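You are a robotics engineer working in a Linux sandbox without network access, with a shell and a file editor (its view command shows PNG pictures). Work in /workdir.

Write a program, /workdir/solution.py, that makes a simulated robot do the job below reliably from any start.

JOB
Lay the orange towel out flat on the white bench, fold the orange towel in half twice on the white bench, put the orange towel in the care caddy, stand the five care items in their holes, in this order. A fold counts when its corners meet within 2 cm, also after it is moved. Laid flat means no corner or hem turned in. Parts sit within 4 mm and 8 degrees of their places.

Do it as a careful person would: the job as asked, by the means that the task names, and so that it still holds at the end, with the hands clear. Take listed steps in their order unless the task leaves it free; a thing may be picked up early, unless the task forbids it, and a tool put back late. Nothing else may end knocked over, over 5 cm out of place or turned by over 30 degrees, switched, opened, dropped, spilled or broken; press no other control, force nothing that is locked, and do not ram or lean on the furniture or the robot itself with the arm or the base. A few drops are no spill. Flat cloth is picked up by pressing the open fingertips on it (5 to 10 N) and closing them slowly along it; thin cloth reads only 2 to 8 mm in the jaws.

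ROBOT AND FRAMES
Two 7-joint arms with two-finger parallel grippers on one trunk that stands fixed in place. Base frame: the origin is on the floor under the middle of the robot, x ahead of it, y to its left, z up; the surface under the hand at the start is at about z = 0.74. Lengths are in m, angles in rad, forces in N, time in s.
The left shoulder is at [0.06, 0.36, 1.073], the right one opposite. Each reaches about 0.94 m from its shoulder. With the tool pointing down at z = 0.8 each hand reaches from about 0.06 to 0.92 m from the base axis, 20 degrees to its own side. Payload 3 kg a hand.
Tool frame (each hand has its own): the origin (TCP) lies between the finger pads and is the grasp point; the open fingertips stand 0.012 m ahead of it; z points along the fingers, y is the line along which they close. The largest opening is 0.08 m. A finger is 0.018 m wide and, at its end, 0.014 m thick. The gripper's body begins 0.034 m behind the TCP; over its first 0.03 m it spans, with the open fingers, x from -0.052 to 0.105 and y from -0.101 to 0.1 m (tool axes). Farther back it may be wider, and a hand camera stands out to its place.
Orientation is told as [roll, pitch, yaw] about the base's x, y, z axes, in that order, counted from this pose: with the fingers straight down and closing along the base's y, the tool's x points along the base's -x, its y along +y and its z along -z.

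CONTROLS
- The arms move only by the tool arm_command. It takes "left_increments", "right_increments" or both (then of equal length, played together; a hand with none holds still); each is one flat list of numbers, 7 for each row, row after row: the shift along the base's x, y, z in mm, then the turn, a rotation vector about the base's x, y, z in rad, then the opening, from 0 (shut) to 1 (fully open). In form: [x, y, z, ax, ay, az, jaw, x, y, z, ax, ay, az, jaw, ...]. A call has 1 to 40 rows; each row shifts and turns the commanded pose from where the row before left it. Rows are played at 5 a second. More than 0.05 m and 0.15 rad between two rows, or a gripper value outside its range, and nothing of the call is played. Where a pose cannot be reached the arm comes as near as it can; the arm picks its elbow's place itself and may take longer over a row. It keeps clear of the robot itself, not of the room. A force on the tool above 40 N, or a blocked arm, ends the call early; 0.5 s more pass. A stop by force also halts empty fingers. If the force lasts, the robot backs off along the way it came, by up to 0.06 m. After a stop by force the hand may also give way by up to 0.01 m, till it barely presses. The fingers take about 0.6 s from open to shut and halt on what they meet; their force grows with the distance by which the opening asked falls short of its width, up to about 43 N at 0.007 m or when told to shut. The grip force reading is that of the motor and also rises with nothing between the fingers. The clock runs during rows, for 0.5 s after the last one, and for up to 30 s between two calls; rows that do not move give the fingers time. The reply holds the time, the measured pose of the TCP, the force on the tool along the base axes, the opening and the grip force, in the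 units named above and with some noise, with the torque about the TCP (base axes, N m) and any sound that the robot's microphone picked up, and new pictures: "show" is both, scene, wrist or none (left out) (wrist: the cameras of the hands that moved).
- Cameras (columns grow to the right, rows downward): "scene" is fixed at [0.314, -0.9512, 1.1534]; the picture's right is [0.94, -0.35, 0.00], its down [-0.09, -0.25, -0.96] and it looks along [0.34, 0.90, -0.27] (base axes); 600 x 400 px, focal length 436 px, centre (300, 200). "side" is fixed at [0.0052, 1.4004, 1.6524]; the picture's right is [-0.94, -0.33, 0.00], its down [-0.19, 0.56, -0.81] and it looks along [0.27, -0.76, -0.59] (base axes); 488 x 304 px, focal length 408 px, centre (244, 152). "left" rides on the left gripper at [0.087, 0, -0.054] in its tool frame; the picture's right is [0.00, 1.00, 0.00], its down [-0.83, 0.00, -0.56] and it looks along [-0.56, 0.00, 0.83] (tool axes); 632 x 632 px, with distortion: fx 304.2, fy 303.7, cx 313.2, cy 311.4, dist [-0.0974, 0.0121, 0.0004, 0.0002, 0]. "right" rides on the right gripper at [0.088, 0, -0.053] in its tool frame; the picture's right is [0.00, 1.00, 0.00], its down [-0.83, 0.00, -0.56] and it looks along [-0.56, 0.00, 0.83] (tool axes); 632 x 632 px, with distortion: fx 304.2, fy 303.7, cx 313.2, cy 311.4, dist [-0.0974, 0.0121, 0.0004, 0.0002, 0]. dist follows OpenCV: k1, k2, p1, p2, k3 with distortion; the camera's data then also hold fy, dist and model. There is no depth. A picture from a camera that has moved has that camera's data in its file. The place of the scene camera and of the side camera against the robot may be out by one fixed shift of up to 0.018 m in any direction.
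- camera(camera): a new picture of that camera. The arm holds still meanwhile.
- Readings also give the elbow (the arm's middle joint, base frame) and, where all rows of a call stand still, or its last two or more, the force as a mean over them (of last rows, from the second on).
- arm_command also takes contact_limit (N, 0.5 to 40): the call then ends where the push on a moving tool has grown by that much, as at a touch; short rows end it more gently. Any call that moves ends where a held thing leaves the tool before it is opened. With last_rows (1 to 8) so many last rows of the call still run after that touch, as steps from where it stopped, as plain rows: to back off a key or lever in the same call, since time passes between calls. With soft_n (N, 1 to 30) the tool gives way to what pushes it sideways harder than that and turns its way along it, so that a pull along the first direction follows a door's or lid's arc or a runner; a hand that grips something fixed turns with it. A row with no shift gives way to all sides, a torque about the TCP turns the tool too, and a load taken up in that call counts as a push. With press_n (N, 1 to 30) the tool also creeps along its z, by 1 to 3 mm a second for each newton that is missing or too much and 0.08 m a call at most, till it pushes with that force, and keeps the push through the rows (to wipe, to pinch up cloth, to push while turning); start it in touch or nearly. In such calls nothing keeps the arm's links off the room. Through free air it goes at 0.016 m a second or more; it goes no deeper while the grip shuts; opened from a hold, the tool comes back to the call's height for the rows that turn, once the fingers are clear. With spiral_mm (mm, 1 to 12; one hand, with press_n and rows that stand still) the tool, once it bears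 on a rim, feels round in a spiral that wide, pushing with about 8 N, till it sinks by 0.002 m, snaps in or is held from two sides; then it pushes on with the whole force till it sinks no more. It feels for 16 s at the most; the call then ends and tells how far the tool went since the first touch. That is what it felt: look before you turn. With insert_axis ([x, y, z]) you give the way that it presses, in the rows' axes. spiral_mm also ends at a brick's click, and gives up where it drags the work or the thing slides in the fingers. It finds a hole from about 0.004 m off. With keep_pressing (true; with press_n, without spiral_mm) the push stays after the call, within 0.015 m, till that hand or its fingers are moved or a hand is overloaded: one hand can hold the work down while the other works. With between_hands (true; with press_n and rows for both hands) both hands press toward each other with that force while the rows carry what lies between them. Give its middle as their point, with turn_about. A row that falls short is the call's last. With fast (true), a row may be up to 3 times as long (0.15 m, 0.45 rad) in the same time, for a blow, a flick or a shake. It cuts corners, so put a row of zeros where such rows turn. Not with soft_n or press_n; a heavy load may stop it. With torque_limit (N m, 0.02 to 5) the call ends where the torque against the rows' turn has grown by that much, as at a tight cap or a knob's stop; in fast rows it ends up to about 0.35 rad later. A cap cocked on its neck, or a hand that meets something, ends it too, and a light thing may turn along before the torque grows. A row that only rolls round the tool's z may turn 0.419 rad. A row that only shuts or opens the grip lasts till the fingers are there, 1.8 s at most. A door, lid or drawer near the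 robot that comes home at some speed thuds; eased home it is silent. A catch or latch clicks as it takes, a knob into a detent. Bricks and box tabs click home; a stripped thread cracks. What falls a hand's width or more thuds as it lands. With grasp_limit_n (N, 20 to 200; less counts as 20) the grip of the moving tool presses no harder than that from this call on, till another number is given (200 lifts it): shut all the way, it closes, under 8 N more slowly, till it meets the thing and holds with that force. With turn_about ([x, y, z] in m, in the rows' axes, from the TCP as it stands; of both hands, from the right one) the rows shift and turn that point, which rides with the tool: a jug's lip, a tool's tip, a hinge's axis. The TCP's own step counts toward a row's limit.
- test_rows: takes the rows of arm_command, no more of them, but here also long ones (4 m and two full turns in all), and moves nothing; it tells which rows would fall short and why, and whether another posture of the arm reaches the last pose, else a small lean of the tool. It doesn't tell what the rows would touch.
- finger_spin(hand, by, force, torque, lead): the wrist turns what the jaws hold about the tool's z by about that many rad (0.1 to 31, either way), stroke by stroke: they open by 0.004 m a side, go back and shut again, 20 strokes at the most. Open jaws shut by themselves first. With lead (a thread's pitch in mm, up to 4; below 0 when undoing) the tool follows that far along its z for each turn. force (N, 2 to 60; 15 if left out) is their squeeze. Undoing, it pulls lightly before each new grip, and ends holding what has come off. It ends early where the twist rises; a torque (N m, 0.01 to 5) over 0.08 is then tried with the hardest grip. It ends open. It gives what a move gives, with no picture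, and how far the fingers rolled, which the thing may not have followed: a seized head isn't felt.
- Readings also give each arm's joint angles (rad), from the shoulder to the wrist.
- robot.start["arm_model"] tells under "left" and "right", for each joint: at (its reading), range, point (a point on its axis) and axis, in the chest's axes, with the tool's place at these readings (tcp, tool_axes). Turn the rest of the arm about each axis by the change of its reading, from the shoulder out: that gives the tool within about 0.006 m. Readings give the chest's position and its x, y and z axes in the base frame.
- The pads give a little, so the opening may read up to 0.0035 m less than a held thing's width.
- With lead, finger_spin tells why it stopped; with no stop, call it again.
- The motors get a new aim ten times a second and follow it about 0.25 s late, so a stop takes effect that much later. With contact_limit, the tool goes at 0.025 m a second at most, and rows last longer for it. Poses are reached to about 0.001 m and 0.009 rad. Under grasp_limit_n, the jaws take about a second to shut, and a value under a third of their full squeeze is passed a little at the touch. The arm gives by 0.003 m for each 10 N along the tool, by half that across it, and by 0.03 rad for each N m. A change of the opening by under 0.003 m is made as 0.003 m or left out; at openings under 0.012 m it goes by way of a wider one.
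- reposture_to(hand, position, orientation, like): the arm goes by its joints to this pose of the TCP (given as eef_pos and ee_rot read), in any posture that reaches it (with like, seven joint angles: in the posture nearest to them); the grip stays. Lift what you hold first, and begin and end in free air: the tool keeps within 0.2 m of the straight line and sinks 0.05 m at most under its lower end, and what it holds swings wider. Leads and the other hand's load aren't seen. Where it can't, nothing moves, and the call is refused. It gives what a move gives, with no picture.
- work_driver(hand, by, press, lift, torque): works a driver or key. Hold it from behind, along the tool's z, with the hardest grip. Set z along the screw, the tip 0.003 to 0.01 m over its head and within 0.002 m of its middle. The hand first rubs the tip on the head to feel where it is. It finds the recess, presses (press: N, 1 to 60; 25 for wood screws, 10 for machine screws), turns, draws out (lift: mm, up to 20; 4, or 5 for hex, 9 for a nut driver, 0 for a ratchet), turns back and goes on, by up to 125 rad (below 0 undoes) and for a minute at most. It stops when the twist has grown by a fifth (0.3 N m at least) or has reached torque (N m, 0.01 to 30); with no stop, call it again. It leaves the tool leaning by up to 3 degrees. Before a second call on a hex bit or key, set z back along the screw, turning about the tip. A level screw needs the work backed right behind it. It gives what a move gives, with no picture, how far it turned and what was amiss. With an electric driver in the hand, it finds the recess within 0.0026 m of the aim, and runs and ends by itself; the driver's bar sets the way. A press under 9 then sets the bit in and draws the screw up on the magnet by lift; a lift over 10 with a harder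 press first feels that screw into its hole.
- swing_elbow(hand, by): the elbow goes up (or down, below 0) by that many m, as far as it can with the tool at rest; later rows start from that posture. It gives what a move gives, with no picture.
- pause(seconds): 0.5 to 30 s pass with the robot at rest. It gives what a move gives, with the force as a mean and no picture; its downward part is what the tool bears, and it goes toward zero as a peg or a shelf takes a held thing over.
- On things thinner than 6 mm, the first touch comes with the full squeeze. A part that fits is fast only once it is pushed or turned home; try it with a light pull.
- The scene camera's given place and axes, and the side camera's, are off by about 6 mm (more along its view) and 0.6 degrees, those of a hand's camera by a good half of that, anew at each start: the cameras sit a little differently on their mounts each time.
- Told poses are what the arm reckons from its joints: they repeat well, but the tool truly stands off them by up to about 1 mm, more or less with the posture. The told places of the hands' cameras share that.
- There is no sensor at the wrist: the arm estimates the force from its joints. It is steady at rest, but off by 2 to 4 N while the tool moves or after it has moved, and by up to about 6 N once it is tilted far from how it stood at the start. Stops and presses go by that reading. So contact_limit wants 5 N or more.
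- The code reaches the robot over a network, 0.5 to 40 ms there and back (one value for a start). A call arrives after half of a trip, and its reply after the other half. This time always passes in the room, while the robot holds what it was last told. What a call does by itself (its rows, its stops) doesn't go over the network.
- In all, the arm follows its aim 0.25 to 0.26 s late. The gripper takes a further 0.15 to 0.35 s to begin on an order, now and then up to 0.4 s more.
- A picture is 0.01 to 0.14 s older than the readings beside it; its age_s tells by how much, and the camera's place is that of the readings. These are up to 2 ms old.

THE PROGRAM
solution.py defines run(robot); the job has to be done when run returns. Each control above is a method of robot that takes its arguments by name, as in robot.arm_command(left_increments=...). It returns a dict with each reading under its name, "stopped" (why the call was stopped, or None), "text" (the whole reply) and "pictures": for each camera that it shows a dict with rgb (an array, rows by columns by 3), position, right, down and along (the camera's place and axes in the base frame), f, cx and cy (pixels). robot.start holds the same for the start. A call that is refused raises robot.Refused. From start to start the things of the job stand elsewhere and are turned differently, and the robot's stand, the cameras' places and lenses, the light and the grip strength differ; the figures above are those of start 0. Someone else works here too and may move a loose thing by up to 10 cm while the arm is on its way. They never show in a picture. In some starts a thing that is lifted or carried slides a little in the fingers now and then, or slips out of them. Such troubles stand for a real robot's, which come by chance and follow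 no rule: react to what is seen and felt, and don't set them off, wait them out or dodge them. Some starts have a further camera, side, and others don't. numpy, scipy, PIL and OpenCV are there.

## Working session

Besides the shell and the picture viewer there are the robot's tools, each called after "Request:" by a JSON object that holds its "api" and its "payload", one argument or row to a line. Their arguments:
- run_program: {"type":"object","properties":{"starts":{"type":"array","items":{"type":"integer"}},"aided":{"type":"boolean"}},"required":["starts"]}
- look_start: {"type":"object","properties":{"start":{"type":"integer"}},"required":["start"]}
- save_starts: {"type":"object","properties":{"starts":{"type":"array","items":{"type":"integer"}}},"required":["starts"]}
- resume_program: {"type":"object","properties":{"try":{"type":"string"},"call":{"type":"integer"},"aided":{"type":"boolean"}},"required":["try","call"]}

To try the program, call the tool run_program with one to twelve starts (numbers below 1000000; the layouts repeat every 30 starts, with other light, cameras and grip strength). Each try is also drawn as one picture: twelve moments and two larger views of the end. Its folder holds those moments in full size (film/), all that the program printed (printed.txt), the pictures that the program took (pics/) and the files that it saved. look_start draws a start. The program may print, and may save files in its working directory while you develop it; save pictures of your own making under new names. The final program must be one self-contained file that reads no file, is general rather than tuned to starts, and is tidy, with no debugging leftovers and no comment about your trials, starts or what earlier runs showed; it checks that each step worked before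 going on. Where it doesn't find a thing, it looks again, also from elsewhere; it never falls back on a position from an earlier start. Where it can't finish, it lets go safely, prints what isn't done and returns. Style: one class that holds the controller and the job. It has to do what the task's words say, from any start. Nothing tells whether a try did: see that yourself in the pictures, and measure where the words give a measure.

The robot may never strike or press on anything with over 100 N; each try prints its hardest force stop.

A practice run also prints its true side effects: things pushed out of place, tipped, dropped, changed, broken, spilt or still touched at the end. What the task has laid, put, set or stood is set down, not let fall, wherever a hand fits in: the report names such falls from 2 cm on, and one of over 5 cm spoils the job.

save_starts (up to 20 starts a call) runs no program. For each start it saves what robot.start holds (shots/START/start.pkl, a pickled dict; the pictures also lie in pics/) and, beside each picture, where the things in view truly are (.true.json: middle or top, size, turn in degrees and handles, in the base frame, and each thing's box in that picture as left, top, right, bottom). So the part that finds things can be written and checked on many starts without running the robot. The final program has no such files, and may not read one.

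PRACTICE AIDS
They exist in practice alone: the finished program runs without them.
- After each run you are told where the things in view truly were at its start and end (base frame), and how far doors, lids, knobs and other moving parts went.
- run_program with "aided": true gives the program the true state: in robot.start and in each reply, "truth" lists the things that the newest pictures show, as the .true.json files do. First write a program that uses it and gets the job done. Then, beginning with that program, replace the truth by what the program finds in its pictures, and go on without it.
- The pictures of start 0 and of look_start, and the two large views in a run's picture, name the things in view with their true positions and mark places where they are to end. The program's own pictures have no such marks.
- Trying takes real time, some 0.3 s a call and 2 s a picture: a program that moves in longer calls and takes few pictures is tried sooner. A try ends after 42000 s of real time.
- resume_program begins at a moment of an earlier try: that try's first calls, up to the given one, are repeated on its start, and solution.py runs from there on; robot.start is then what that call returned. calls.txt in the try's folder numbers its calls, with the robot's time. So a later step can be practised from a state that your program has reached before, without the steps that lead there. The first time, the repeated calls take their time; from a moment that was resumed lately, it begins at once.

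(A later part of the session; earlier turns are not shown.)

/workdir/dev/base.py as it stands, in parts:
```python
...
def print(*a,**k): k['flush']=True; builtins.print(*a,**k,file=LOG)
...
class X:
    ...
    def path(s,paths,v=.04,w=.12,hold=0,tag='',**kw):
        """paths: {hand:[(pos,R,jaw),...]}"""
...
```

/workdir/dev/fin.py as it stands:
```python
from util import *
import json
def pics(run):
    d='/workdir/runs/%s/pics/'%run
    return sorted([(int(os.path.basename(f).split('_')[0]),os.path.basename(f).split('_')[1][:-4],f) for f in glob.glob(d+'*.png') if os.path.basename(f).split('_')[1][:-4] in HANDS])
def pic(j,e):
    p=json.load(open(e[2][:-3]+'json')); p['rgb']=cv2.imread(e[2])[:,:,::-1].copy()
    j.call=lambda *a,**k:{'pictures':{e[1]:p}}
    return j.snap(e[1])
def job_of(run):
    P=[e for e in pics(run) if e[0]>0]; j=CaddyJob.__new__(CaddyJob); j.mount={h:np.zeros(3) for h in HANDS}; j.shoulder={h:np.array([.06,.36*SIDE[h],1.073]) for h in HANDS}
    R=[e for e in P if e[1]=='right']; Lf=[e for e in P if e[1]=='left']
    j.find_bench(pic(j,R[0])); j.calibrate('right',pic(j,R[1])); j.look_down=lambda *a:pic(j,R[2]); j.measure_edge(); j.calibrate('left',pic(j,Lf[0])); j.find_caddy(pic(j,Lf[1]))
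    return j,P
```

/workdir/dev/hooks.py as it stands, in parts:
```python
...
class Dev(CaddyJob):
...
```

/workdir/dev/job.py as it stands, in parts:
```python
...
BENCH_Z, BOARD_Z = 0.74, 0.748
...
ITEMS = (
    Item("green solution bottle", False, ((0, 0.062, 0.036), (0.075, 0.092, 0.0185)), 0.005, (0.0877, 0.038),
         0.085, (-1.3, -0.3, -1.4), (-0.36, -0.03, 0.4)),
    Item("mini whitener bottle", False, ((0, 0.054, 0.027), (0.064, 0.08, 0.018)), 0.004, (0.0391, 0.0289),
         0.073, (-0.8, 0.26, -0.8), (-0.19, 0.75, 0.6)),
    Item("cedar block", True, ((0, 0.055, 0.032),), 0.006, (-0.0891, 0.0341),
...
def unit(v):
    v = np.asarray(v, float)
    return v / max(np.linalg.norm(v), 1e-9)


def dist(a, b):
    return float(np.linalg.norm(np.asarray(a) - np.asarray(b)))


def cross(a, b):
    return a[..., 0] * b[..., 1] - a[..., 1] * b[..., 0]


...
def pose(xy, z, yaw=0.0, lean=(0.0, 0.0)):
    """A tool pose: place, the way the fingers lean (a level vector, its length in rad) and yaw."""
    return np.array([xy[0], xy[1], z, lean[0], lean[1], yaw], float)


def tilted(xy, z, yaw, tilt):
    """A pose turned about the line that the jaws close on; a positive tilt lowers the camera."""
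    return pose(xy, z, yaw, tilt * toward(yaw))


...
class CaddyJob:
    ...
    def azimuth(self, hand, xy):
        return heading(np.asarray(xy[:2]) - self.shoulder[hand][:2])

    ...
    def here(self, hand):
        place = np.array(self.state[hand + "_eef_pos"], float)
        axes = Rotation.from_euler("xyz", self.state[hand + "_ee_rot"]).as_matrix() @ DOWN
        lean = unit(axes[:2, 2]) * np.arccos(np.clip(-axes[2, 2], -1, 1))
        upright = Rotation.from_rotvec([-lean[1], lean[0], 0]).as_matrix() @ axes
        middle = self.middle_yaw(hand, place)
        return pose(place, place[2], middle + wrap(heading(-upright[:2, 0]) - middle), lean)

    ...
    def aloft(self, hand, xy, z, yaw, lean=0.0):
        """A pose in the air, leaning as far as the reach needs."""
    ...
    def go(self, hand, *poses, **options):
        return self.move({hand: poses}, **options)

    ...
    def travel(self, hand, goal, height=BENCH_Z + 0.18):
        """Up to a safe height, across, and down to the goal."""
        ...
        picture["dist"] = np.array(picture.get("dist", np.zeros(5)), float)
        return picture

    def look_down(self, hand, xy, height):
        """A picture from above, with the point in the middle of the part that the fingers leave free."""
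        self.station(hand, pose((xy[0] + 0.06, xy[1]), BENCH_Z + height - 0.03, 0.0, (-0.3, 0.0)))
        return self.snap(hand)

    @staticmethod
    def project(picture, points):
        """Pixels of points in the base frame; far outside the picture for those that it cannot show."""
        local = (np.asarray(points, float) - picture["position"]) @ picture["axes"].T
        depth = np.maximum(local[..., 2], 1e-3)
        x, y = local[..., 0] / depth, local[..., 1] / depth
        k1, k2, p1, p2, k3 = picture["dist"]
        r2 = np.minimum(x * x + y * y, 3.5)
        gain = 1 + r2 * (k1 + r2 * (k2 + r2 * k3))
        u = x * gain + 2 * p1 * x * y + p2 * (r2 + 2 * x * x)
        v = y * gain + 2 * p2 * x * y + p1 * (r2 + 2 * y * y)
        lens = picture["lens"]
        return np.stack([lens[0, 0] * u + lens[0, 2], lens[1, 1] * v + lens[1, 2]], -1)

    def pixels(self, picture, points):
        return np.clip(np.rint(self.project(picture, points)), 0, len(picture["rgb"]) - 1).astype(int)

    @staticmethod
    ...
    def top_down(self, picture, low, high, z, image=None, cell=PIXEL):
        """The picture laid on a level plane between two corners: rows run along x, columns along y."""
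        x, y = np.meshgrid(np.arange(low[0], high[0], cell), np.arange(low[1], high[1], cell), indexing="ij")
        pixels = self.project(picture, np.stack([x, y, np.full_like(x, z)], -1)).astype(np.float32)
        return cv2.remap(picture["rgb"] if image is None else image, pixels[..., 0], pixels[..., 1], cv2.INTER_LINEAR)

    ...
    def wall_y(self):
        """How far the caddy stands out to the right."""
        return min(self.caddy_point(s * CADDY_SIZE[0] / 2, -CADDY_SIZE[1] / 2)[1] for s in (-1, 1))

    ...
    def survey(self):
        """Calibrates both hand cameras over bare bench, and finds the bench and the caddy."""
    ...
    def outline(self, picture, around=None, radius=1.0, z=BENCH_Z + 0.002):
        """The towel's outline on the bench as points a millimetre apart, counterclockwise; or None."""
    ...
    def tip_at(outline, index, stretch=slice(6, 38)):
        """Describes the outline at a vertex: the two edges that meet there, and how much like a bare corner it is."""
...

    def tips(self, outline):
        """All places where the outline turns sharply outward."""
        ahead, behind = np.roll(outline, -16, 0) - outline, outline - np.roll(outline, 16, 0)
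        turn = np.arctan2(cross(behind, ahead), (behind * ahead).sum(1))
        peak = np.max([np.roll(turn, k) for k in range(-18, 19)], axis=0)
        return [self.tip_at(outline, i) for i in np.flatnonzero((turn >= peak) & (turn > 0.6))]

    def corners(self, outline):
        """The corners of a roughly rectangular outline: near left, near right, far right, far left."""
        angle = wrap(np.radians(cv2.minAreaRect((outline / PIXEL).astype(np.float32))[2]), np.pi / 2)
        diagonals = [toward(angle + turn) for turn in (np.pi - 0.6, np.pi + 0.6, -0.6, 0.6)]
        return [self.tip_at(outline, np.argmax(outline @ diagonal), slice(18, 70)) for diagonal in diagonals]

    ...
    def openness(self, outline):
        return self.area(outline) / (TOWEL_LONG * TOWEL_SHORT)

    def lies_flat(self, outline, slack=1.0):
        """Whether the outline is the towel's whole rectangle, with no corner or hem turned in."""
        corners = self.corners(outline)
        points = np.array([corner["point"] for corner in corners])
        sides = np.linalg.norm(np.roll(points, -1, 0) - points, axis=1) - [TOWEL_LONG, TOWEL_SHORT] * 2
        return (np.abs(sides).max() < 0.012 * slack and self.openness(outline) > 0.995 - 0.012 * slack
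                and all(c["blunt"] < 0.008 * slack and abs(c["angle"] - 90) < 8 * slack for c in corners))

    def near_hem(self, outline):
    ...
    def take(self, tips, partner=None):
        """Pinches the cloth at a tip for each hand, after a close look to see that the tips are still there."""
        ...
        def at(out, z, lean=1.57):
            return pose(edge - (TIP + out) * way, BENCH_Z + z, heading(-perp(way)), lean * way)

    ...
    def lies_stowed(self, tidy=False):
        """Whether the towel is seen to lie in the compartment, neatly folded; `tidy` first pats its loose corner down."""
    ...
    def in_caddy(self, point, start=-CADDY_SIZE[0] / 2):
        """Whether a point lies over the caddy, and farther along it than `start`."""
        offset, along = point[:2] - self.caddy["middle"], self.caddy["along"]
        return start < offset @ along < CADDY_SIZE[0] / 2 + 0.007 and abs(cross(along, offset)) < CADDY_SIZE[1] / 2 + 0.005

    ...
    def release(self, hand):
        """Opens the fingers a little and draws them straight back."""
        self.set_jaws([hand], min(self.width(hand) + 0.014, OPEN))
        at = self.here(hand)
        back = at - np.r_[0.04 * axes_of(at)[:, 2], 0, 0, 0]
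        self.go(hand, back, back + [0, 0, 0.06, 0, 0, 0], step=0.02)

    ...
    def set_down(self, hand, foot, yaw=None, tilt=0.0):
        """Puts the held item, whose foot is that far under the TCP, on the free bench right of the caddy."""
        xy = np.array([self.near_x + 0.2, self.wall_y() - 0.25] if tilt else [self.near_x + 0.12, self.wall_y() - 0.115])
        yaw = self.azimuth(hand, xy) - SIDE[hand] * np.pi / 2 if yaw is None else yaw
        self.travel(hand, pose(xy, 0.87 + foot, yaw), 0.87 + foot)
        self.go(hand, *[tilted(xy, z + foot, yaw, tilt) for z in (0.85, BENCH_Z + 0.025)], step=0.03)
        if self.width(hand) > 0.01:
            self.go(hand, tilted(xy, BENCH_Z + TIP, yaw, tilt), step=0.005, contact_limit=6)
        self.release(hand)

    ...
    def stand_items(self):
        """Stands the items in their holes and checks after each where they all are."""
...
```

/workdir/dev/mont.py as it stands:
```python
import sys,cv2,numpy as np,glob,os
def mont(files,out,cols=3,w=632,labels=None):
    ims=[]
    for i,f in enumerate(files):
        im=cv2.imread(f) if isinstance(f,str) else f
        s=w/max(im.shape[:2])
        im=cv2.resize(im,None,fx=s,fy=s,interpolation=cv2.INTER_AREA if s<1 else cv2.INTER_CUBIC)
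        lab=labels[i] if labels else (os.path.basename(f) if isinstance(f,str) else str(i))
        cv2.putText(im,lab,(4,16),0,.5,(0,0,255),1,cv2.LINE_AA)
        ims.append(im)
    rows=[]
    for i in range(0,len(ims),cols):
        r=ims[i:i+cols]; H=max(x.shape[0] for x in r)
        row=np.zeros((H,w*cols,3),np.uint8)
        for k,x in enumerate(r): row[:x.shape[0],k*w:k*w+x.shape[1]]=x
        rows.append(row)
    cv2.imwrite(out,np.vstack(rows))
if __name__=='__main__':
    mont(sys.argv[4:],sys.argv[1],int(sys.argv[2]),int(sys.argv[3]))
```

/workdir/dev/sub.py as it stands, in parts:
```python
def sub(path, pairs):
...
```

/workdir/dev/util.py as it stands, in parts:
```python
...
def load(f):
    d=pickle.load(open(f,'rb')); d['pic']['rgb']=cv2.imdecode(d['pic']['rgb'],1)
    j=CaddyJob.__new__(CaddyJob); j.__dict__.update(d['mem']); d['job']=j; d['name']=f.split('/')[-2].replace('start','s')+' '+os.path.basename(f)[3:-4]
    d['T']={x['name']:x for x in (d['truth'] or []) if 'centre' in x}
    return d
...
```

```bash
cd /workdir/dev; cat util.py | head -40; cat > t56.py <<'EOF'
from fin import *
import pickle
out=[]
for d in sorted(glob.glob('/workdir/runs/079_*')+glob.glob('/workdir/runs/080_*')+glob.glob('/workdir/runs/082_*')+glob.glob('/workdir/runs/084_*')):
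    s=os.path.basename(d)
    try: j,P=job_of(s)
    except Exception as ex: print(s,'skip',ex); continue
    for e in P:
        if e[1]!='right': continue
        q=json.load(open(e[2][:-3]+'json'))
        if abs(q['position'][2]-0.95)<0.015 and q['position'][1]<j.caddy['middle'][1]+0.1 and q['along'][2]<-0.6:
            p=pic(j,e); c=np.array(q['position'][:2])
            big=j.outline(p,z=0.743)
            o=j.outline(p,c,0.07,0.743)
            if o is None: continue
            v=j.top_down(p,c-0.06,c+0.06,0.743,cell=0.0004)[::-1,::-1,::-1].copy()
            out.append(dict(run=s,n=e[0],c=c,o=o,v=v,incaddy=j.in_caddy(c),right=c[1]<j.right_y+0.12))
pickle.dump(out,open('/tmp/corners.pkl','wb')); print(len(out))
EOF
time python t56.py
```

```text
import sys,glob,pickle,os,cv2,numpy as np
sys.path.insert(0,'/workdir/dev')
from mont import mont
from job import *
np.set_printoptions(precision=4,suppress=True,linewidth=200)
def load(f):
    d=pickle.load(open(f,'rb')); d['pic']['rgb']=cv2.imdecode(d['pic']['rgb'],1)
    j=CaddyJob.__new__(CaddyJob); j.__dict__.update(d['mem']); d['job']=j; d['name']=f.split('/')[-2].replace('start','s')+' '+os.path.basename(f)[3:-4]
    d['T']={x['name']:x for x in (d['truth'] or []) if 'centre' in x}
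    return d
def files(*pats):
    return [f for p in pats for f in sorted(glob.glob('/workdir/runs/'+p))]
079_start600 skip list index out of range
079_start601 skip list index out of range
079_start602 skip list index out of range
079_start603 skip list index out of range
079_start604 skip list index out of range
079_start605 skip list index out of range
079_start606 skip list index out of range
079_start607 skip list index out of range
079_start608 skip list index out of range
079_start609 skip list index out of range
079_start610 skip list index out of range
079_start611 skip list index out of range
394
real	0m37.412s
user	0m29.148s
sys	0m7.334s
```

```bash
cd /workdir/dev; cat > t57.py <<'EOF'
from fin import *
import pickle
D=pickle.load(open('/tmp/corners.pkl','rb')); j=CaddyJob.__new__(CaddyJob)
R=[]
for d in D:
    if d['incaddy']: continue
    o=d['o']; inward=unit([-1,1 if d['right'] else -1])
    i=np.argmin(o@inward); t=j.tip_at(o,i,slice(18,45))
    if t['blunt']>0.012 or dist(t['apex'],d['c'])>0.03: continue
    off=o[(i+np.arange(-40,41))%len(o)]-t['apex']
    dent=np.minimum(*[np.abs(cross(e,off)) for e in t['edges']]).max()
    R.append((dent,t['blunt'],d))
R.sort(key=lambda r:-r[0]); print(len(R), np.percentile([r[0] for r in R],[50,75,90,95,98]))
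mont([r[2]['v'] for r in R[:36]],'/workdir/v/a.png',9,200,['%s %d %.1f'%(r[2]['run'][-3:],r[2]['n'],1000*r[0]) for r in R[:36]])
print([(r[2]['n'],round(1000*r[0],1),round(1000*r[1],1)) for r in R if r[2]['run'].endswith('788')])
EOF
python t57.py
```

```text
149 [0.002  0.0031 0.0049 0.0059 0.0069]
[(1317, np.float64(5.0), np.float64(5.9)), (951, np.float64(2.6), np.float64(4.1)), (680, np.float64(2.3), np.float64(3.3)), (663, np.float64(2.1), np.float64(2.7)), (943, np.float64(2.0), np.float64(3.1)), (672, np.float64(1.8), np.float64(1.7)), (1355, np.float64(1.6), np.float64(2.4)), (1309, np.float64(1.3), np.float64(2.0))]
```

View /workdir/v/a.png

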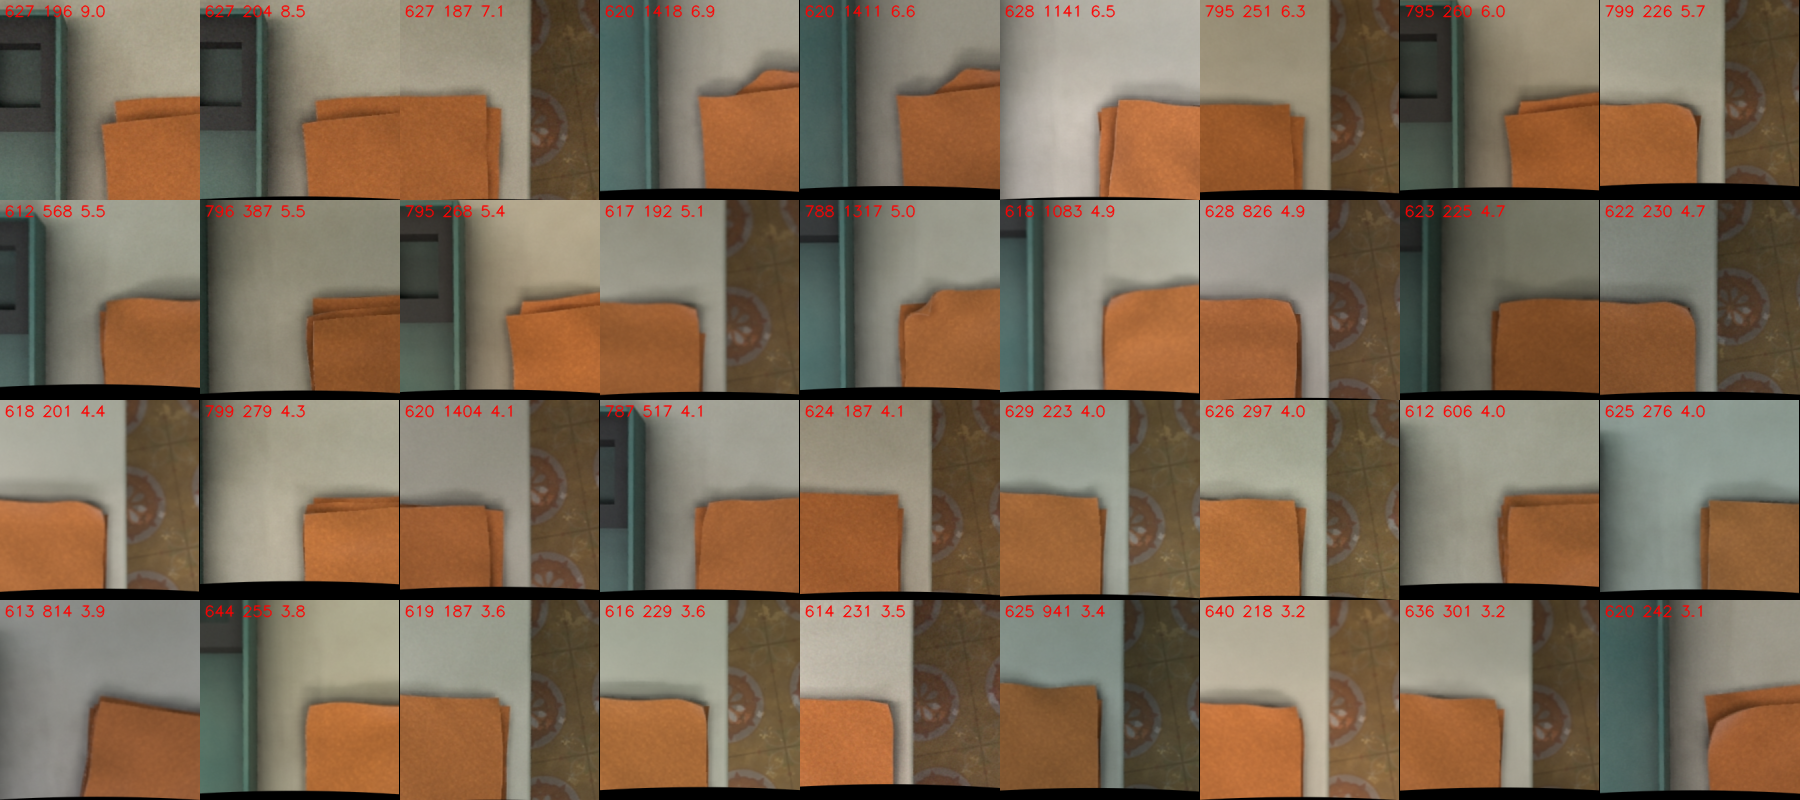

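```bash
cd /workdir/dev; cat > t58.py <<'EOF'
from fin import *
import pickle
out=[]
for d in sorted(glob.glob('/workdir/runs/080_*')+glob.glob('/workdir/runs/082_*')+glob.glob('/workdir/runs/084_*')):
    s=os.path.basename(d)
    j,P=job_of(s)
    for k,e in enumerate(P[:-2]):
        if e[1]=='right' and P[k+1][1]=='left' and P[k+2][1]=='right' and P[k+2][0]-e[0]<=6 and e[0]>30:
            q=json.load(open(P[k+1][2][:-3]+'json'))
            if abs(q['position'][2]-0.994)>0.03: continue
            o=j.outline(pic(j,e))
            if o is None or not j.lies_flat(o): continue
            C=j.corners(o)
            for i,c in enumerate(C):
                p=pic(j,P[k+1] if i in (0,3) else P[k+2])
                oo=j.outline(p,c['apex'],0.09)
                t=j.tip_at(oo,np.argmin(oo@c['inward']),slice(18,60))
                v=j.top_down(p,c['apex']-0.04,c['apex']+0.04,0.742,cell=0.0004)[::-1,::-1,::-1].copy()
                out.append(dict(run=s,n=e[0],i=i,far=c['blunt'],close=t['blunt'],v=v,ang=c['angle']))
pickle.dump(out,open('/tmp/flat.pkl','wb')); print(len(out))
print(np.percentile([d['far'] for d in out],[50,75,90,95,98,100]),np.percentile([d['close'] for d in out],[50,75,90,95,98,100]))
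out.sort(key=lambda d:-d['far'])
mont([d['v'] for d in out[:27]],'/workdir/v/a.png',9,200,['%s/%d %.1f %.1f'%(d['run'][-3:],d['i'],1000*d['far'],1000*d['close']) for d in out[:27]])
print([(d['n'],d['i'],round(1000*d['far'],1),round(1000*d['close'],1)) for d in out if d['run'].endswith('788')])
EOF
time python t58.py
```

```text
208
[0.0027 0.004  0.0052 0.006  0.0062 0.0073] [0.0026 0.0041 0.0057 0.0065 0.0079 0.0107]
[(910, 1, np.float64(6.9), np.float64(10.7)), (1274, 3, np.float64(6.1), np.float64(6.8)), (1274, 0, np.float64(5.7), np.float64(4.2)), (629, 1, np.float64(5.6), np.float64(4.2)), (629, 3, np.float64(4.4), np.float64(5.4)), (910, 3, np.float64(3.5), np.float64(2.3)), (629, 0, np.float64(2.4), np.float64(1.9)), (629, 2, np.float64(2.3), np.float64(1.0)), (1274, 1, np.float64(1.5), np.float64(1.3)), (910, 0, np.float64(1.2), np.float64(1.3)), (1274, 2, np.float64(0.2), np.float64(1.9)), (910, 2, np.float64(0.1), np.float64(2.6))]
real	0m19.770s
user	0m17.875s
sys	0m2.488s
```

View /workdir/v/a.png

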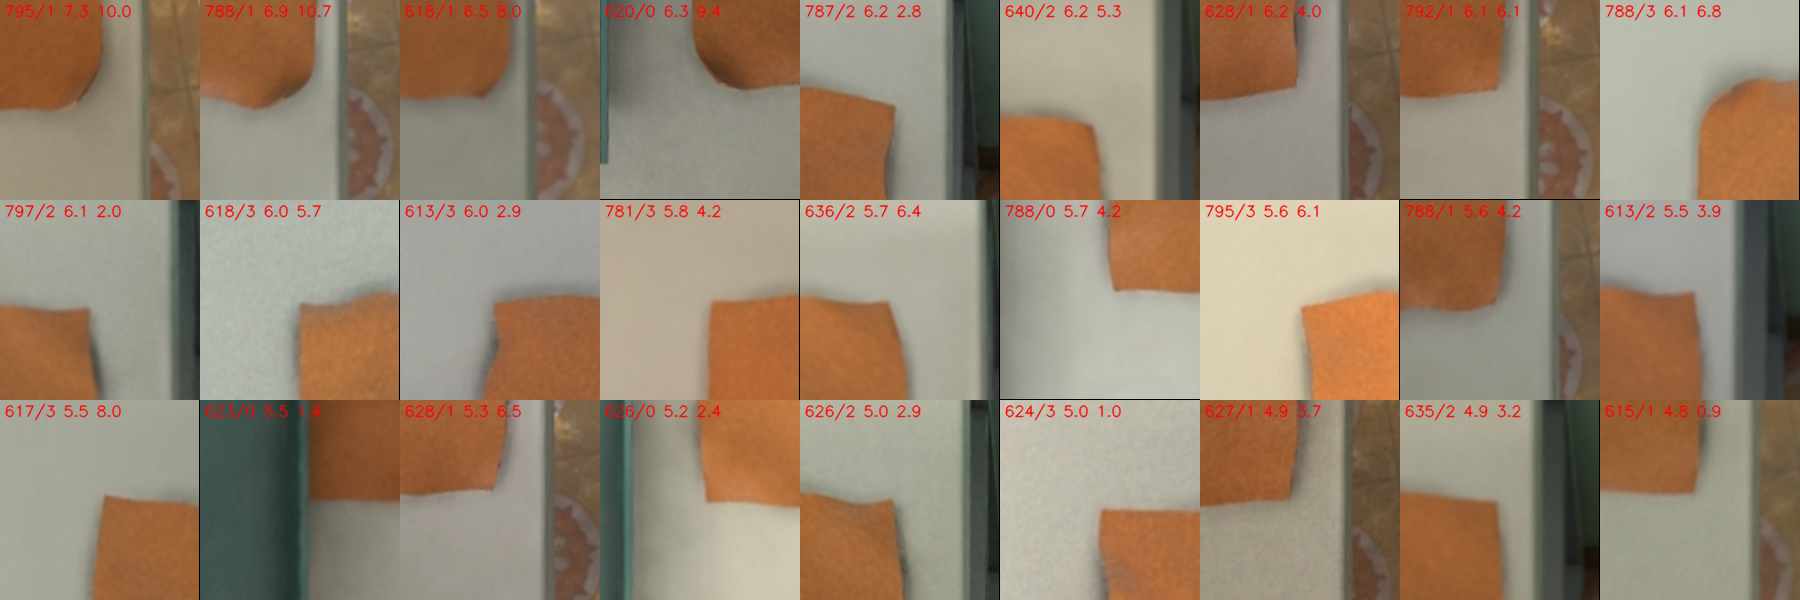

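```bash
cd /workdir/dev; python - <<'EOF'
import re
s=open('t58.py').read()
s=s.replace("v=v,ang=c['angle'])","v=v,ang=c['angle'],o=o,idx=c['index'],oo=oo,idx2=t['index'])")
open('t58.py','w').write(s)
EOF
python t58.py >/dev/null; cat > t59.py <<'EOF'
from fin import *
import pickle
D=pickle.load(open('/tmp/flat.pkl','rb'))
def sharp(o,i,k):
    ahead,behind=np.roll(o,-k,0)-o,o-np.roll(o,k,0)
    turn=np.arctan2(cross(behind,ahead),(behind*ahead).sum(1))
    return np.degrees(turn[(i+np.arange(-20,21))%len(o)].max())
K=int(sys.argv[1])
for d in D: d['s']=sharp(d['o'],d['idx'],K); d['s2']=sharp(d['oo'],d['idx2'],K)
D.sort(key=lambda d:d['s']); print([int(d['s']) for d in D[:60]])
mont([d['v'] for d in D[:27]],'/workdir/v/a.png',9,200,['%s/%d %d %d'%(d['run'][-3:],d['i'],d['s'],d['s2']) for d in D[:27]])
EOF
python t59.py 16; python t59.py 8; python t59.py 12
```

```text
[46, 51, 52, 53, 58, 59, 59, 59, 62, 63, 66, 66, 66, 66, 66, 66, 67, 67, 68, 68, 68, 68, 68, 69, 69, 69, 70, 70, 70, 70, 70, 70, 70, 70, 71, 71, 71, 72, 72, 72, 72, 72, 72, 72, 72, 72, 72, 72, 72, 72, 72, 72, 72, 72, 72, 72, 73, 73, 73, 73]
[28, 33, 33, 34, 36, 41, 43, 45, 45, 49, 50, 50, 50, 50, 51, 51, 51, 52, 52, 52, 53, 53, 54, 55, 55, 55, 56, 56, 56, 56, 56, 57, 57, 57, 57, 57, 57, 57, 57, 58, 58, 58, 58, 58, 58, 58, 59, 59, 59, 59, 59, 59, 59, 59, 60, 61, 61, 61, 61, 62]
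[38, 42, 43, 46, 48, 52, 54, 54, 56, 58, 59, 59, 61, 61, 62, 63, 63, 63, 63, 63, 63, 63, 63, 64, 64, 64, 64, 64, 64, 65, 65, 65, 65, 66, 66, 66, 67, 67, 67, 67, 67, 67, 67, 67, 67, 67, 67, 67, 67, 67, 67, 67, 67, 68, 68, 68, 68, 68, 68, 68]
```

View /workdir/v/a.png

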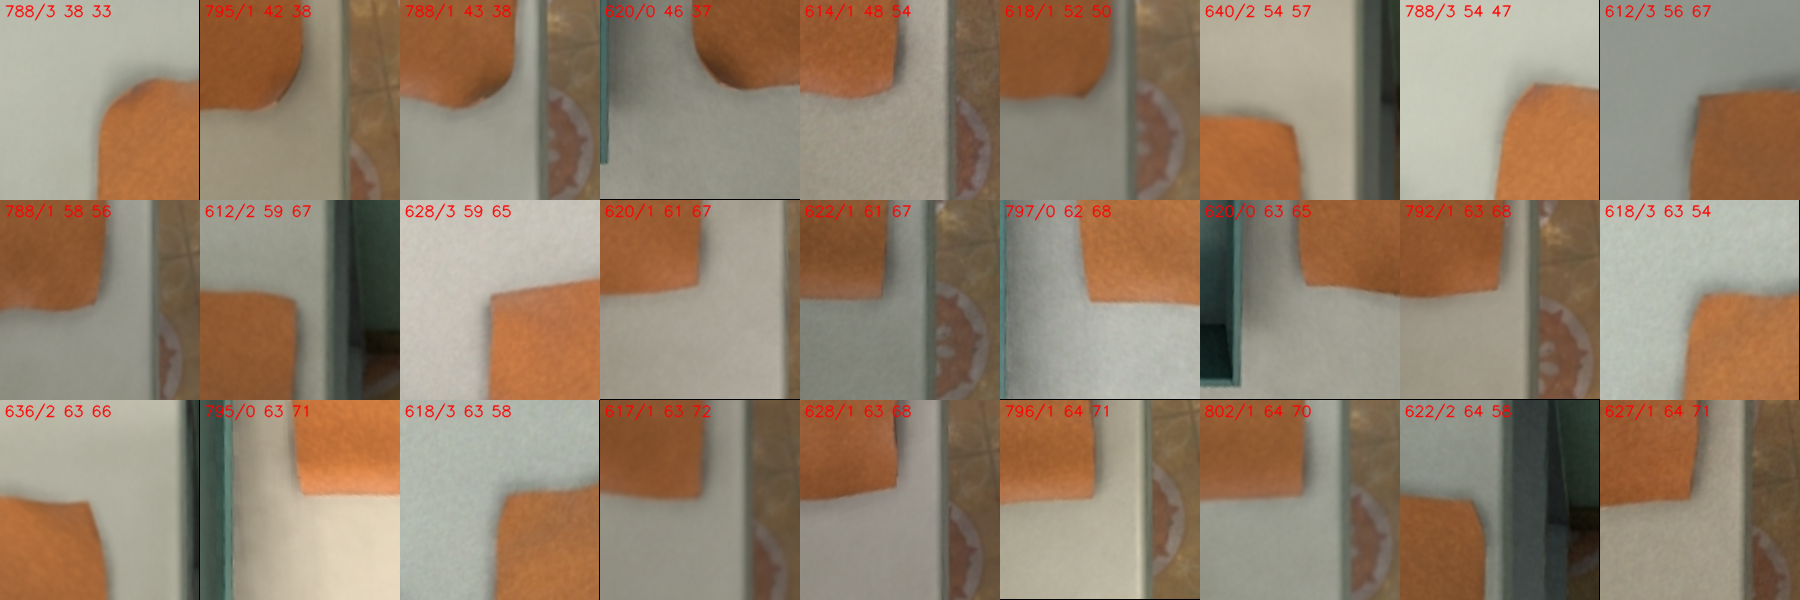

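```bash
cd /workdir/dev; cat build.sh sub.py; for f in e38.py e39.py e40.py e42.py; do echo "== $f"; head -30 $f; done; sed -n 255,284p p1_motion.py; cat hooks.py | head -60
```

```text
#!/bin/bash
# build.sh [experiment.py|-] [RUN CALL]  |  build.sh final
cd /workdir/dev
cat p[0-9]_*.py > job.py
if [ "$1" = final ]; then cp job.py ../solution.py; else
  cat job.py hooks.py > ../solution.py
  if [ -n "$1" -a "$1" != - ]; then cat $1 >> ../solution.py; fi
  if [ -n "$2" ]; then python3 mem.py $2 $3 >> ../solution.py; fi
fi
python3 -m py_compile ../solution.py && echo built; date
def sub(path, pairs):
    s=open(path).read()
    for a,b in pairs:
        if isinstance(a,tuple):
            i=s.index(a[0]); j=s.index(a[1],i); s=s[:i]+b+s[j:]
        else:
            assert s.count(a)==1,(a,s.count(a)); s=s.replace(a,b)
    open(path,'w').write(s)
== e38.py
def watch(job):
    lf, fo = Dev.lay_flat, Dev.inspect
    def lay_flat(self):
        self.rounds = getattr(self, 'rounds', 0) + 1
        if self.rounds > ROUNDS: raise RuntimeError('dev cap')
        o = lf(self); tstate(self, 'flat', None); print('flat at %.0f' % self.state['time_s']); return o
    def inspect(self, folds):
        o, seams = fo(self, folds); tstate(self, 'fold%d' % folds, None); e = -1
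        if self.thing('orange towel') and getattr(self, 'T0', None):
            T = np.array(self.thing('orange towel')['own_corners'])[self.T0]
            e = max(dist(T[a], T[b]) for a, b in (((0, 3), (1, 2)) if folds == 1 else combinations(range(4), 2)))
        v = 'bad' if o is None else 's%d' % len(seams)
        log('CHECK', folds, 'worst %.0f' % (1000 * e), v); print('f%d:%.0f' % (folds, 1000 * e), v, end='; ')
        return o, seams
    Dev.lay_flat, Dev.inspect = lay_flat, inspect
def drop_some(job, rng, count):
    ins = Dev.insert; drops = [ITEMS[k] for k in rng.permutation(5)[:count]]
    def insert(self, hand, item):
        if item not in drops: return ins(self, hand, item)
        drops.remove(item); foot = item.parts[-1][1] - item.grip
        if not self.go(hand, np.r_[self.here(hand)[:2], 0.85 + foot, self.here(hand)[3:]]): return False
        goal = self.aloft(hand, self.caddy_point(0.065, -SIDE[hand] * 0.075), 0.85 + foot, heading(self.caddy["along"]) - SIDE[hand] * np.pi / 2)
        at = self.here(hand); part = rng.uniform(0, 0.9); n = int(dist(at[:3], goal[:3]) / 0.04) + 2; d = (goal - at) / n
        self.play({hand: [[*(1000 * d[:3]), 0, 0, float(np.clip(d[5], -.14, .14)), 0 if k < int(part * n) - 1 else 0.05] for k in range(n)] + [[0] * 6 + [0.05]] * 8}); self.jaw[hand] = 0.05
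        log('DROP', item.name, part); print('drop', item.name[:5], '%.1f' % part, end='; ')
        return False
    Dev.insert = insert
ROUNDS = 4
def experiment(job):
    watch(job)
== e39.py
def arch(self, corner, overlap, gap0, gap1):
    inward = corner["inward"]; spot = corner["apex"] + (overlap + gap0 / 2) * inward
    yaw = self.yaw_for("right", spot, inward, self.middle_yaw("right", spot)); start = spot + 0.035 * inward
    self.jaw["right"] = gap0
    if not (self.travel("right", pose(start, BENCH_Z + 0.04, yaw), BENCH_Z + 0.075)
            and self.go("right", pose(start, BENCH_Z + TIP + 0.004, yaw), pose(spot, BENCH_Z + TIP + 0.004, yaw), step=0.012, rest=1)):
        return
    self.press(["right"])
    self.play({"right": [[0] * 6 + [gap] for gap in (gap0, (gap0 + gap1) / 2, gap1, gap1)]})
    zs(self, 'closed'); self.view('right', 'arch')
    self.play({"right": [[0] * 6 + [gap] for gap in ((gap0 + gap1) / 2, gap0, gap0)]})
    self.go("right", self.raised("right", 0.04), step=0.015)
def zs(job, name):
    job.call('camera', camera='right'); T = np.array(job.thing('orange towel')['own_corners'])
    T = T[[np.argmax(T[:, :2] @ d) for d in ([-1, 1], [-1, -1], [1, -1], [1, 1])]]
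    if name == 'start': job.Z0 = T
    log('Z', name, (1000 * (T - np.c_[job.Z0[:, :2], [0.741] * 4])).round().astype(int).tolist())
def experiment(job):
    o = job.look_at_towel(); C = job.corners(o); zs(job, 'start')
    for k, a in ((0, (0.008, 0.03, 0.02)), (0, (0.008, 0.03, 0.012)), (3, (0.008, 0.03, 0.016)), (1, (0.008, 0.03, 0.016))):
        arch(job, C[k], *a); zs(job, 'after %d %s' % (k, a))
    job.look_at_towel()
== e40.py
def experiment(job):
    job.put_down(); job.view('left', 'after'); job.park('left'); job.look_at_towel()
== e42.py
def arch(self, apex, inward, overlap, gap0, gap1):
    spot = apex + (overlap + gap0 / 2) * inward
    yaw = self.yaw_for("right", spot, inward, self.middle_yaw("right", spot)); start = spot + 0.045 * inward
    self.jaw["right"] = gap0
    if not (self.travel("right", pose(start, BENCH_Z + 0.04, yaw), BENCH_Z + 0.075)
            and self.go("right", pose(start, BENCH_Z + TIP + 0.004, yaw), pose(spot, BENCH_Z + TIP + 0.004, yaw), step=0.012, rest=1)):
        return
    self.press(["right"]); zs(self, '   pressed')
    self.play({"right": [[0] * 6 + [gap] for gap in (gap0, (gap0 + gap1) / 2, gap1, gap1)]})
    zs(self, '   closed'); self.view('right', 'arch')
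    self.play({"right": [[0] * 6 + [gap] for gap in ((gap0 + gap1) / 2, gap0, gap0)]})
    self.go("right", self.raised("right", 0.04), step=0.015)
def zs(job, name):
    job.call('camera', camera='right'); T = np.array(job.thing('orange towel')['own_corners'])
    t = T[np.argmin(T[:, :2] @ job.inw)]; o = t[:2] - job.apex
    print('Z', name, 'in %.0f side %.0f z %.0f' % (1000 * o @ job.inw, 1000 * cross(job.inw, o), 1000 * (t[2] - .741)))
def experiment(job):
    c = job.corners(job.look_at_towel())[K]; job.inw = inward = c['inward']
    job.jaw['right'] = 0.03
    job.travel("right", job.aloft("right", c["apex"] + 0.03 * inward, BENCH_Z + 0.1, job.yaw_for("right", c["apex"], inward, job.middle_yaw("right", c["apex"]))), BENCH_Z + 0.1)
    o = job.outline(job.snap("right"), c["apex"], 0.09); job.apex = job.tip_at(o, np.argmin(o @ inward), slice(18, 60))['apex']; zs(job, 'start')
    for a in TRIALS:
        arch(job, job.apex, inward, *a); zs(job, 'after %s' % (a,))
K = 2; TRIALS = [(0.003, 0.024, 0.014), (0.003, 0.024, 0.014)]
        return True

    def caddy_point(self, along, across):
        return self.caddy["middle"] + along * self.caddy["along"] + across * perp(self.caddy["along"])

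    def wall_y(self):
        """How far the caddy stands out to the right."""
        return min(self.caddy_point(s * CADDY_SIZE[0] / 2, -CADDY_SIZE[1] / 2)[1] for s in (-1, 1))

    def look_for_caddy(self):
        for dx, dy in ((0.2, 0.58), (0.25, 0.45), (0.15, 0.7), (0.3, 0.35)):
            if self.find_caddy(self.look_down("left", (self.near_x + dx, self.right_y + dy), 0.42)):
                return
        raise RuntimeError("the caddy was not found")

    def look_for_bench(self):
        if not any(self.find_bench(self.look_down("right", xy, 0.5)) for xy in ((0.5, -0.3), (0.42, -0.4), (0.55, -0.15))):
            raise RuntimeError("the bench was not found")

    def survey(self):
        """Calibrates both hand cameras over bare bench, and finds the bench and the caddy."""
        self.park("left")
        self.look_for_bench()
        for hand, across, look in (("right", 0.28, self.measure_edge), ("left", 0.6, self.look_for_caddy)):
            for dx, dy in ((0.0, 0.0), (0.02, -0.07), (0.02, 0.07)):
                self.travel(hand, tilted((self.near_x + 0.36 + dx, self.right_y + across + dy), 0.9, 0.0, -0.15))
                if self.calibrate(hand, self.snap(hand)):
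                    break
            look()
            self.park(hand)


# ======== development wrapper ========
import pickle, time, sys, traceback
np.set_printoptions(precision=3, suppress=True, linewidth=200)
LOG = open('log.txt', 'w')
def log(*a): print(*a, file=LOG, flush=True)
def short(v):
    if isinstance(v, Item): return v.name.split()[0]
        if 'rgb' in v: return '<pic>'
        if 'fault' in v: return 'tip%s a%.0f f%.1f l%.3f/%.3f' % (v['point'], v['angle'], v['fault'], *v['lengths'])
        return '{' + ', '.join('%s: %s' % (short(k), short(x)) for k, x in v.items()) + '}'
    if isinstance(v, np.ndarray): return str(v) if v.size < 13 else '<%s>' % (v.shape,)
    if isinstance(v, (list, tuple)): return '(' + ', '.join(short(x) for x in v) + ')'
    if isinstance(v, float): return '%.4f' % v
    return str(v)
class Dev(CaddyJob):
    n = 0; calls = 0; truth = None; t0 = time.time()
    def __init__(self, robot):
        if 'arm_model' not in robot.start:
            robot.start['arm_model'] = {h: {'point': [[0.06, 0.36 * SIDE[h], 0]] * 2} for h in HANDS}
        CaddyJob.__init__(self, robot)
        if 'MEM' in globals() and robot.start['time_s'] > 1:
            self.__dict__.update({k: v for k, v in pickle.loads(MEM).items() if k not in ('jaw', 'n', 'calls')})
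            self.calls = CALLS
            self.jaw = {h: 0.0 if self.width(h) < 0.012 else min(self.width(h), OPEN) for h in HANDS}
    def view(self, cam, name):
        p = self.call('camera', camera=cam)['pictures'][cam]; self.n += 1
        cv2.imwrite('my_%03d_%s_%s.png' % (self.n, cam, name), p['rgb'][:, :, ::-1]); t = self.thing('orange towel')
        log('   VIEW', self.n, '#%d' % self.calls, cam, name, t and (t['own_corners'], t['lies_open']))
    def call(self, control, **a):
        r = CaddyJob.call(self, control, **a); self.calls += 1; s = self.state
        if r.get('truth'): self.truth = r['truth']
        if control != 'camera':
            hs = [h for h in HANDS if h + '_increments' in a or a.get('hand') == h] or HANDS
            opt = {k: v for k, v in a.items() if 'increments' not in k}
            log('      #%d t=%.1f' % (self.calls, s['time_s']), *['%s%s F%s w%.4f g%.0f' % (h[0], self.here(h), s[h + '_force'], self.width(h), s[h + '_gripper_force']) for h in hs], opt or '', 'Q', *[np.round(s[h + '_joint angles'], 2) for h in hs])
            ex = [l for l in r['text'].split('\n') if l.strip() and not l.startswith(('time_s', 'left_', 'right_', 'chest ', 'left joints allow', 'right joints allow', 'stops so far'))]
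            if ex: log('      TEXT', ex)
        return r
    def find_items(self):
        places = CaddyJob.find_items(self); T = {x['name']: x for x in (self.truth or []) if 'centre' in x}
        log('ERRS', *['%s%s' % (i.name[:4], (1000 * (p - [*T[i.name]['centre'][:2], T[i.name]['foot_top_z'][0] + i.mark])).round(0).astype(int) if i.name in T else p) for i, p in places.items()], 'CADDY', 'care caddy' in T and (1000 * (self.caddy['middle'] - T['care caddy']['centre'][:2])).round(1))
        return places
    def thing(self, name):
        l = [x for x in (self.truth or []) if x['name'] == name]
        return l[-1] if l else None
    def snap(self, hand):
        p = CaddyJob.snap(self, hand); self.n += 1; f = sys._getframe(1)
        while f.f_code.co_name in ('look_down', 'w', 'look_at_towel', 'limited', '<listcomp>', '<genexpr>', 'look_over'): f = f.f_back
        q = dict(p); q['rgb'] = cv2.imencode('.png', p['rgb'])[1]
        pickle.dump(dict(pic=q, truth=self.truth, hand=hand, poses={h: self.here(h) for h in HANDS}, widths={h: self.width(h) for h in HANDS},
                         mem={k: v for k, v in self.__dict__.items() if k not in ('robot', 'state', 'truth')}), open('my_%03d_%s_%s.pkl' % (self.n, hand[0], f.f_code.co_name), 'wb'))
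        t = self.thing('orange towel')
        log('   PIC', self.n, '#%d' % self.calls, hand, f.f_code.co_name, t and (t['own_corners'], t['lies_open']))
        return p
def traced(name):
    fn = getattr(CaddyJob, name)
    def w(self, *a, **k):
```

```bash
cd /workdir/dev; python - <<'EOF'
from sub import sub
sub('p2_towel.py',[
('''    def tips(self, outline):
        """All places where the outline turns sharply outward."""
        ahead, behind = np.roll(outline, -16, 0) - outline, outline - np.roll(outline, 16, 0)
        turn = np.arctan2(cross(behind, ahead), (behind * ahead).sum(1))
''','''    @staticmethod
    def turning(outline):
        """The angle by which the outline turns outward at each of its points."""
        ahead, behind = np.roll(outline, -16, 0) - outline, outline - np.roll(outline, 16, 0)
        return np.arctan2(cross(behind, ahead), (behind * ahead).sum(1))

    def tips(self, outline):
        """All places where the outline turns sharply outward."""
        turn = self.turning(outline)
'''),
('''        corners = self.corners(outline)
        points = np.array([corner["point"] for corner in corners])
''','''        corners, turn = self.corners(outline), self.turning(outline)
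        sharpness = min(turn.take(corner["index"] + np.arange(-20, 21), mode="wrap").max() for corner in corners)
        points = np.array([corner["point"] for corner in corners])
'''),
('''self.openness(outline) > 0.995 - 0.012 * slack
''','''self.openness(outline) > 0.995 - 0.012 * slack
                and sharpness > 0.96 / slack
'''),
('''        """Whether the outline is the towel's whole rectangle, with no corner or hem turned in."""''',
 '''        """Whether the outline is the towel's whole rectangle, with no corner or hem turned in or rolled up."""'''),
])
sub('p5_items.py',[
('''        self.travel(hand, pose(xy, 0.87 + foot, yaw), 0.87 + foot)
        self.go(hand, *[tilted(xy, z + foot, yaw, tilt) for z in (0.85, BENCH_Z + 0.025)], step=0.03)
''','''        at, low = self.here(hand), BENCH_Z + 0.025 + foot
        if tilt and at[1] < self.wall_y() - 0.08:       # with nothing in the way, it is lifted no higher than need be
            self.go(hand, pose(at, low, at[5]), pose(xy, low, yaw), tilted(xy, low, yaw, tilt), step=0.015)
        else:
            self.travel(hand, pose(xy, 0.87 + foot, yaw), 0.87 + foot)
            self.go(hand, tilted(xy, 0.85 + foot, yaw, tilt), tilted(xy, low, yaw, tilt), step=0.03)
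'''),
])
EOF
sed -n 60,100p hooks.py; sed -n 30,50p e38.py
cat > e51.py <<'EOF'
def experiment(job):
    ins = Dev.insert; lay = [ITEMS[2], ITEMS[3], ITEMS[4]]
    def insert(self, hand, item):
        if item not in lay: return ins(self, hand, item)
        lay.remove(item); foot = item.parts[-1][1] - item.grip
        xy = np.array([self.near_x + 0.15, self.wall_y() - 0.13]); yaw = self.azimuth(hand, xy)
        self.travel(hand, self.aloft(hand, xy, 0.87 + foot, yaw), 0.87 + foot)
        self.go(hand, tilted(xy, 0.9, yaw, 0.8), tilted(xy, BENCH_Z + 0.025 + 0.7 * foot, yaw, 0.8), step=0.03)
        self.release(hand); print('laid', item.name[:5], end='; ')
        return False
    Dev.insert = insert
    job.survey(); job.stand_items(); print('items done', job.lies_stowed())
EOF
./build.sh e51.py; python - <<'EOF'
import pickle,sys
sys.path.insert(0,'/workdir/dev')
from job import *
j=CaddyJob.__new__(CaddyJob); D=pickle.load(open('/tmp/flat.pkl','rb'))
print(len(D)//4,[(d['run'],d['n']) for d in D if d['i']==0 and not j.lies_flat(d['o'])], all(j.lies_flat(d['o'],2.5) for d in D if d['i']==0))
EOF
```

```text
    def w(self, *a, **k):
        quiet = name in QUIET
        if not quiet: log('>', name, *[short(x) for x in a if not (isinstance(x, dict) and len(x) > 2 and isinstance(next(iter(x)), Item))], short(k) if k else '')
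        r = fn(self, *a, **k)
        log('<', name, short(r), *(['w=%.4f' % self.width(a[0])] if name == 'pinch' else []), *([] if quiet else ['t=%.0f #%d real=%.0f' % (self.state['time_s'], self.calls, time.time() - self.t0)]))
        return r
    setattr(Dev, name, w)
QUIET = 'near_hem end_now hem_middle hem_line lies_on_top fit_edges next_corner best_hem lies_flat calibrate find_bench find_caddy'.split()
for _n in QUIET + 'stand insert turn_back_ears layers_meet uncurl brush draw_out set_upright set_down close_on take_lowest lowest_point open_out spread take take_fold smooth fold_lengthwise fold_across stow straighten inspect lift_packet slide_to_edge take_end take_middle take_diagonal lay_flat'.split() + globals().get('MORE', []):
    if hasattr(CaddyJob, _n): traced(_n)
def run(robot):
    job = Dev(robot)
    try:
        globals().get('experiment', Dev.run)(job)
    except Exception:
        log(traceback.format_exc()); print(traceback.format_exc().strip().split('\n')[-1])
    log('END', short({k: v for k, v in job.__dict__.items() if k in ('mount', 'near_x', 'right_y', 'caddy')}))
def tstate(job, name, cam='right'):
    if cam: job.call('camera', camera=cam)
    t = job.thing('orange towel')
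    if not t: return
    T = np.array(t['own_corners']); job.T0 = getattr(job, 'T0', None)
    if name == 'flat':
        job.T0 = [np.argmax(T[:, :2] @ d) for d in ([-1, 1], [-1, -1], [1, -1], [1, 1])]
    T = T[job.T0 or [0, 1, 2, 3]]; m = lambda a, b: '%s=%.0f' % ((1000 * (T[a] - T[b])).round().astype(int), 1000 * dist(T[a], T[b]))
    log('STATE', name, 'L', m(0, 3), 'R', m(1, 2), 'in', m(1, 0), 'out', m(2, 3), 'z', (1000 * (T[:, 2] - .741)).round().astype(int), 'w %.1f %.1f' % (1000 * job.width('left'), 1000 * job.width('right')), '|', T[:, :2].ravel())
    watch(job)
    job.run()
    tstate(job, 'end', 'left')
built
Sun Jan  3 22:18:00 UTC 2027
52 [('080_start620', 1363), ('084_start788', 910), ('084_start788', 1274), ('084_start795', 799)] True
```

Request:
{"api": "resume_program", "payload": {
  "try": "084_start784",
  "call": 333
}}

```text
start 784: the program ran to its end; ended at 1515 s after 449 calls; force stops 0; side effects: none; picture: runs/085_start784/film.png
truly, at the start (base frame, m): orange towel middle [0.442, -0.175, 0.763], its own corners [[0.517, -0.247, 0.748], [0.443, -0.202, 0.741], [0.473, -0.061, 0.757], [0.424, -0.243, 0.744]], 17% lying open; white bench top [0.64, 0.179, 0.74], turned 90.0 degrees; care caddy top [0.415, 0.154, 0.744], turned 90.0 degrees; green solution bottle middle [0.492, 0.349, 0.794], turned -90.0 degrees; mini whitener bottle middle [0.283, 0.355, 0.788], turned 175.0 degrees; round dauber brush middle [0.552, 0.349, 0.79], turned -90.0 degrees; suede eraser middle [0.428, 0.349, 0.779], turned -90.0 degrees; cedar block middle [0.366, 0.349, 0.775], turned -90.0 degrees; stock board middle [0.43, 0.349, 0.744], turned -90.0 degrees; care caddy middle [0.445, 0.154, 0.758], turned -90.0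 degrees; folded grey shorts middle [0.436, 0.579, 0.764], turned -89.0 degrees; folded black shorts middle [0.428, 0.576, 0.748], turned -91.0 degrees
truly, at the end (base frame, m): orange towel middle [0.427, 0.156, 0.748], its own corners [[0.518, 0.224, 0.745], [0.522, 0.225, 0.747], [0.527, 0.225, 0.748], [0.523, 0.22, 0.753]], 26% lying open; white bench top [0.64, 0.179, 0.74], turned 90.0 degrees; care caddy top [0.415, 0.154, 0.744], turned 90.0 degrees; green solution bottle middle [0.571, 0.242, 0.79], turned -171.0 degrees; mini whitener bottle middle [0.57, 0.193, 0.784], turned -42.0 degrees; round dauber brush middle [0.571, 0.152, 0.787], turned -115.0 degrees; suede eraser middle [0.57, 0.113, 0.775], turned -91.0 degrees; cedar block middle [0.571, 0.064, 0.771], turned 0.0 degrees; care caddy middle [0.445, 0.154, 0.758], turned -90.0 degrees; stock board middle [0.43, 0.349, 0.744], turned -90.0 degrees; folded grey shorts middle [0.436, 0.579, 0.764], turned -89.0 degrees
laid cedar; laid suede; laid round; items done True
```

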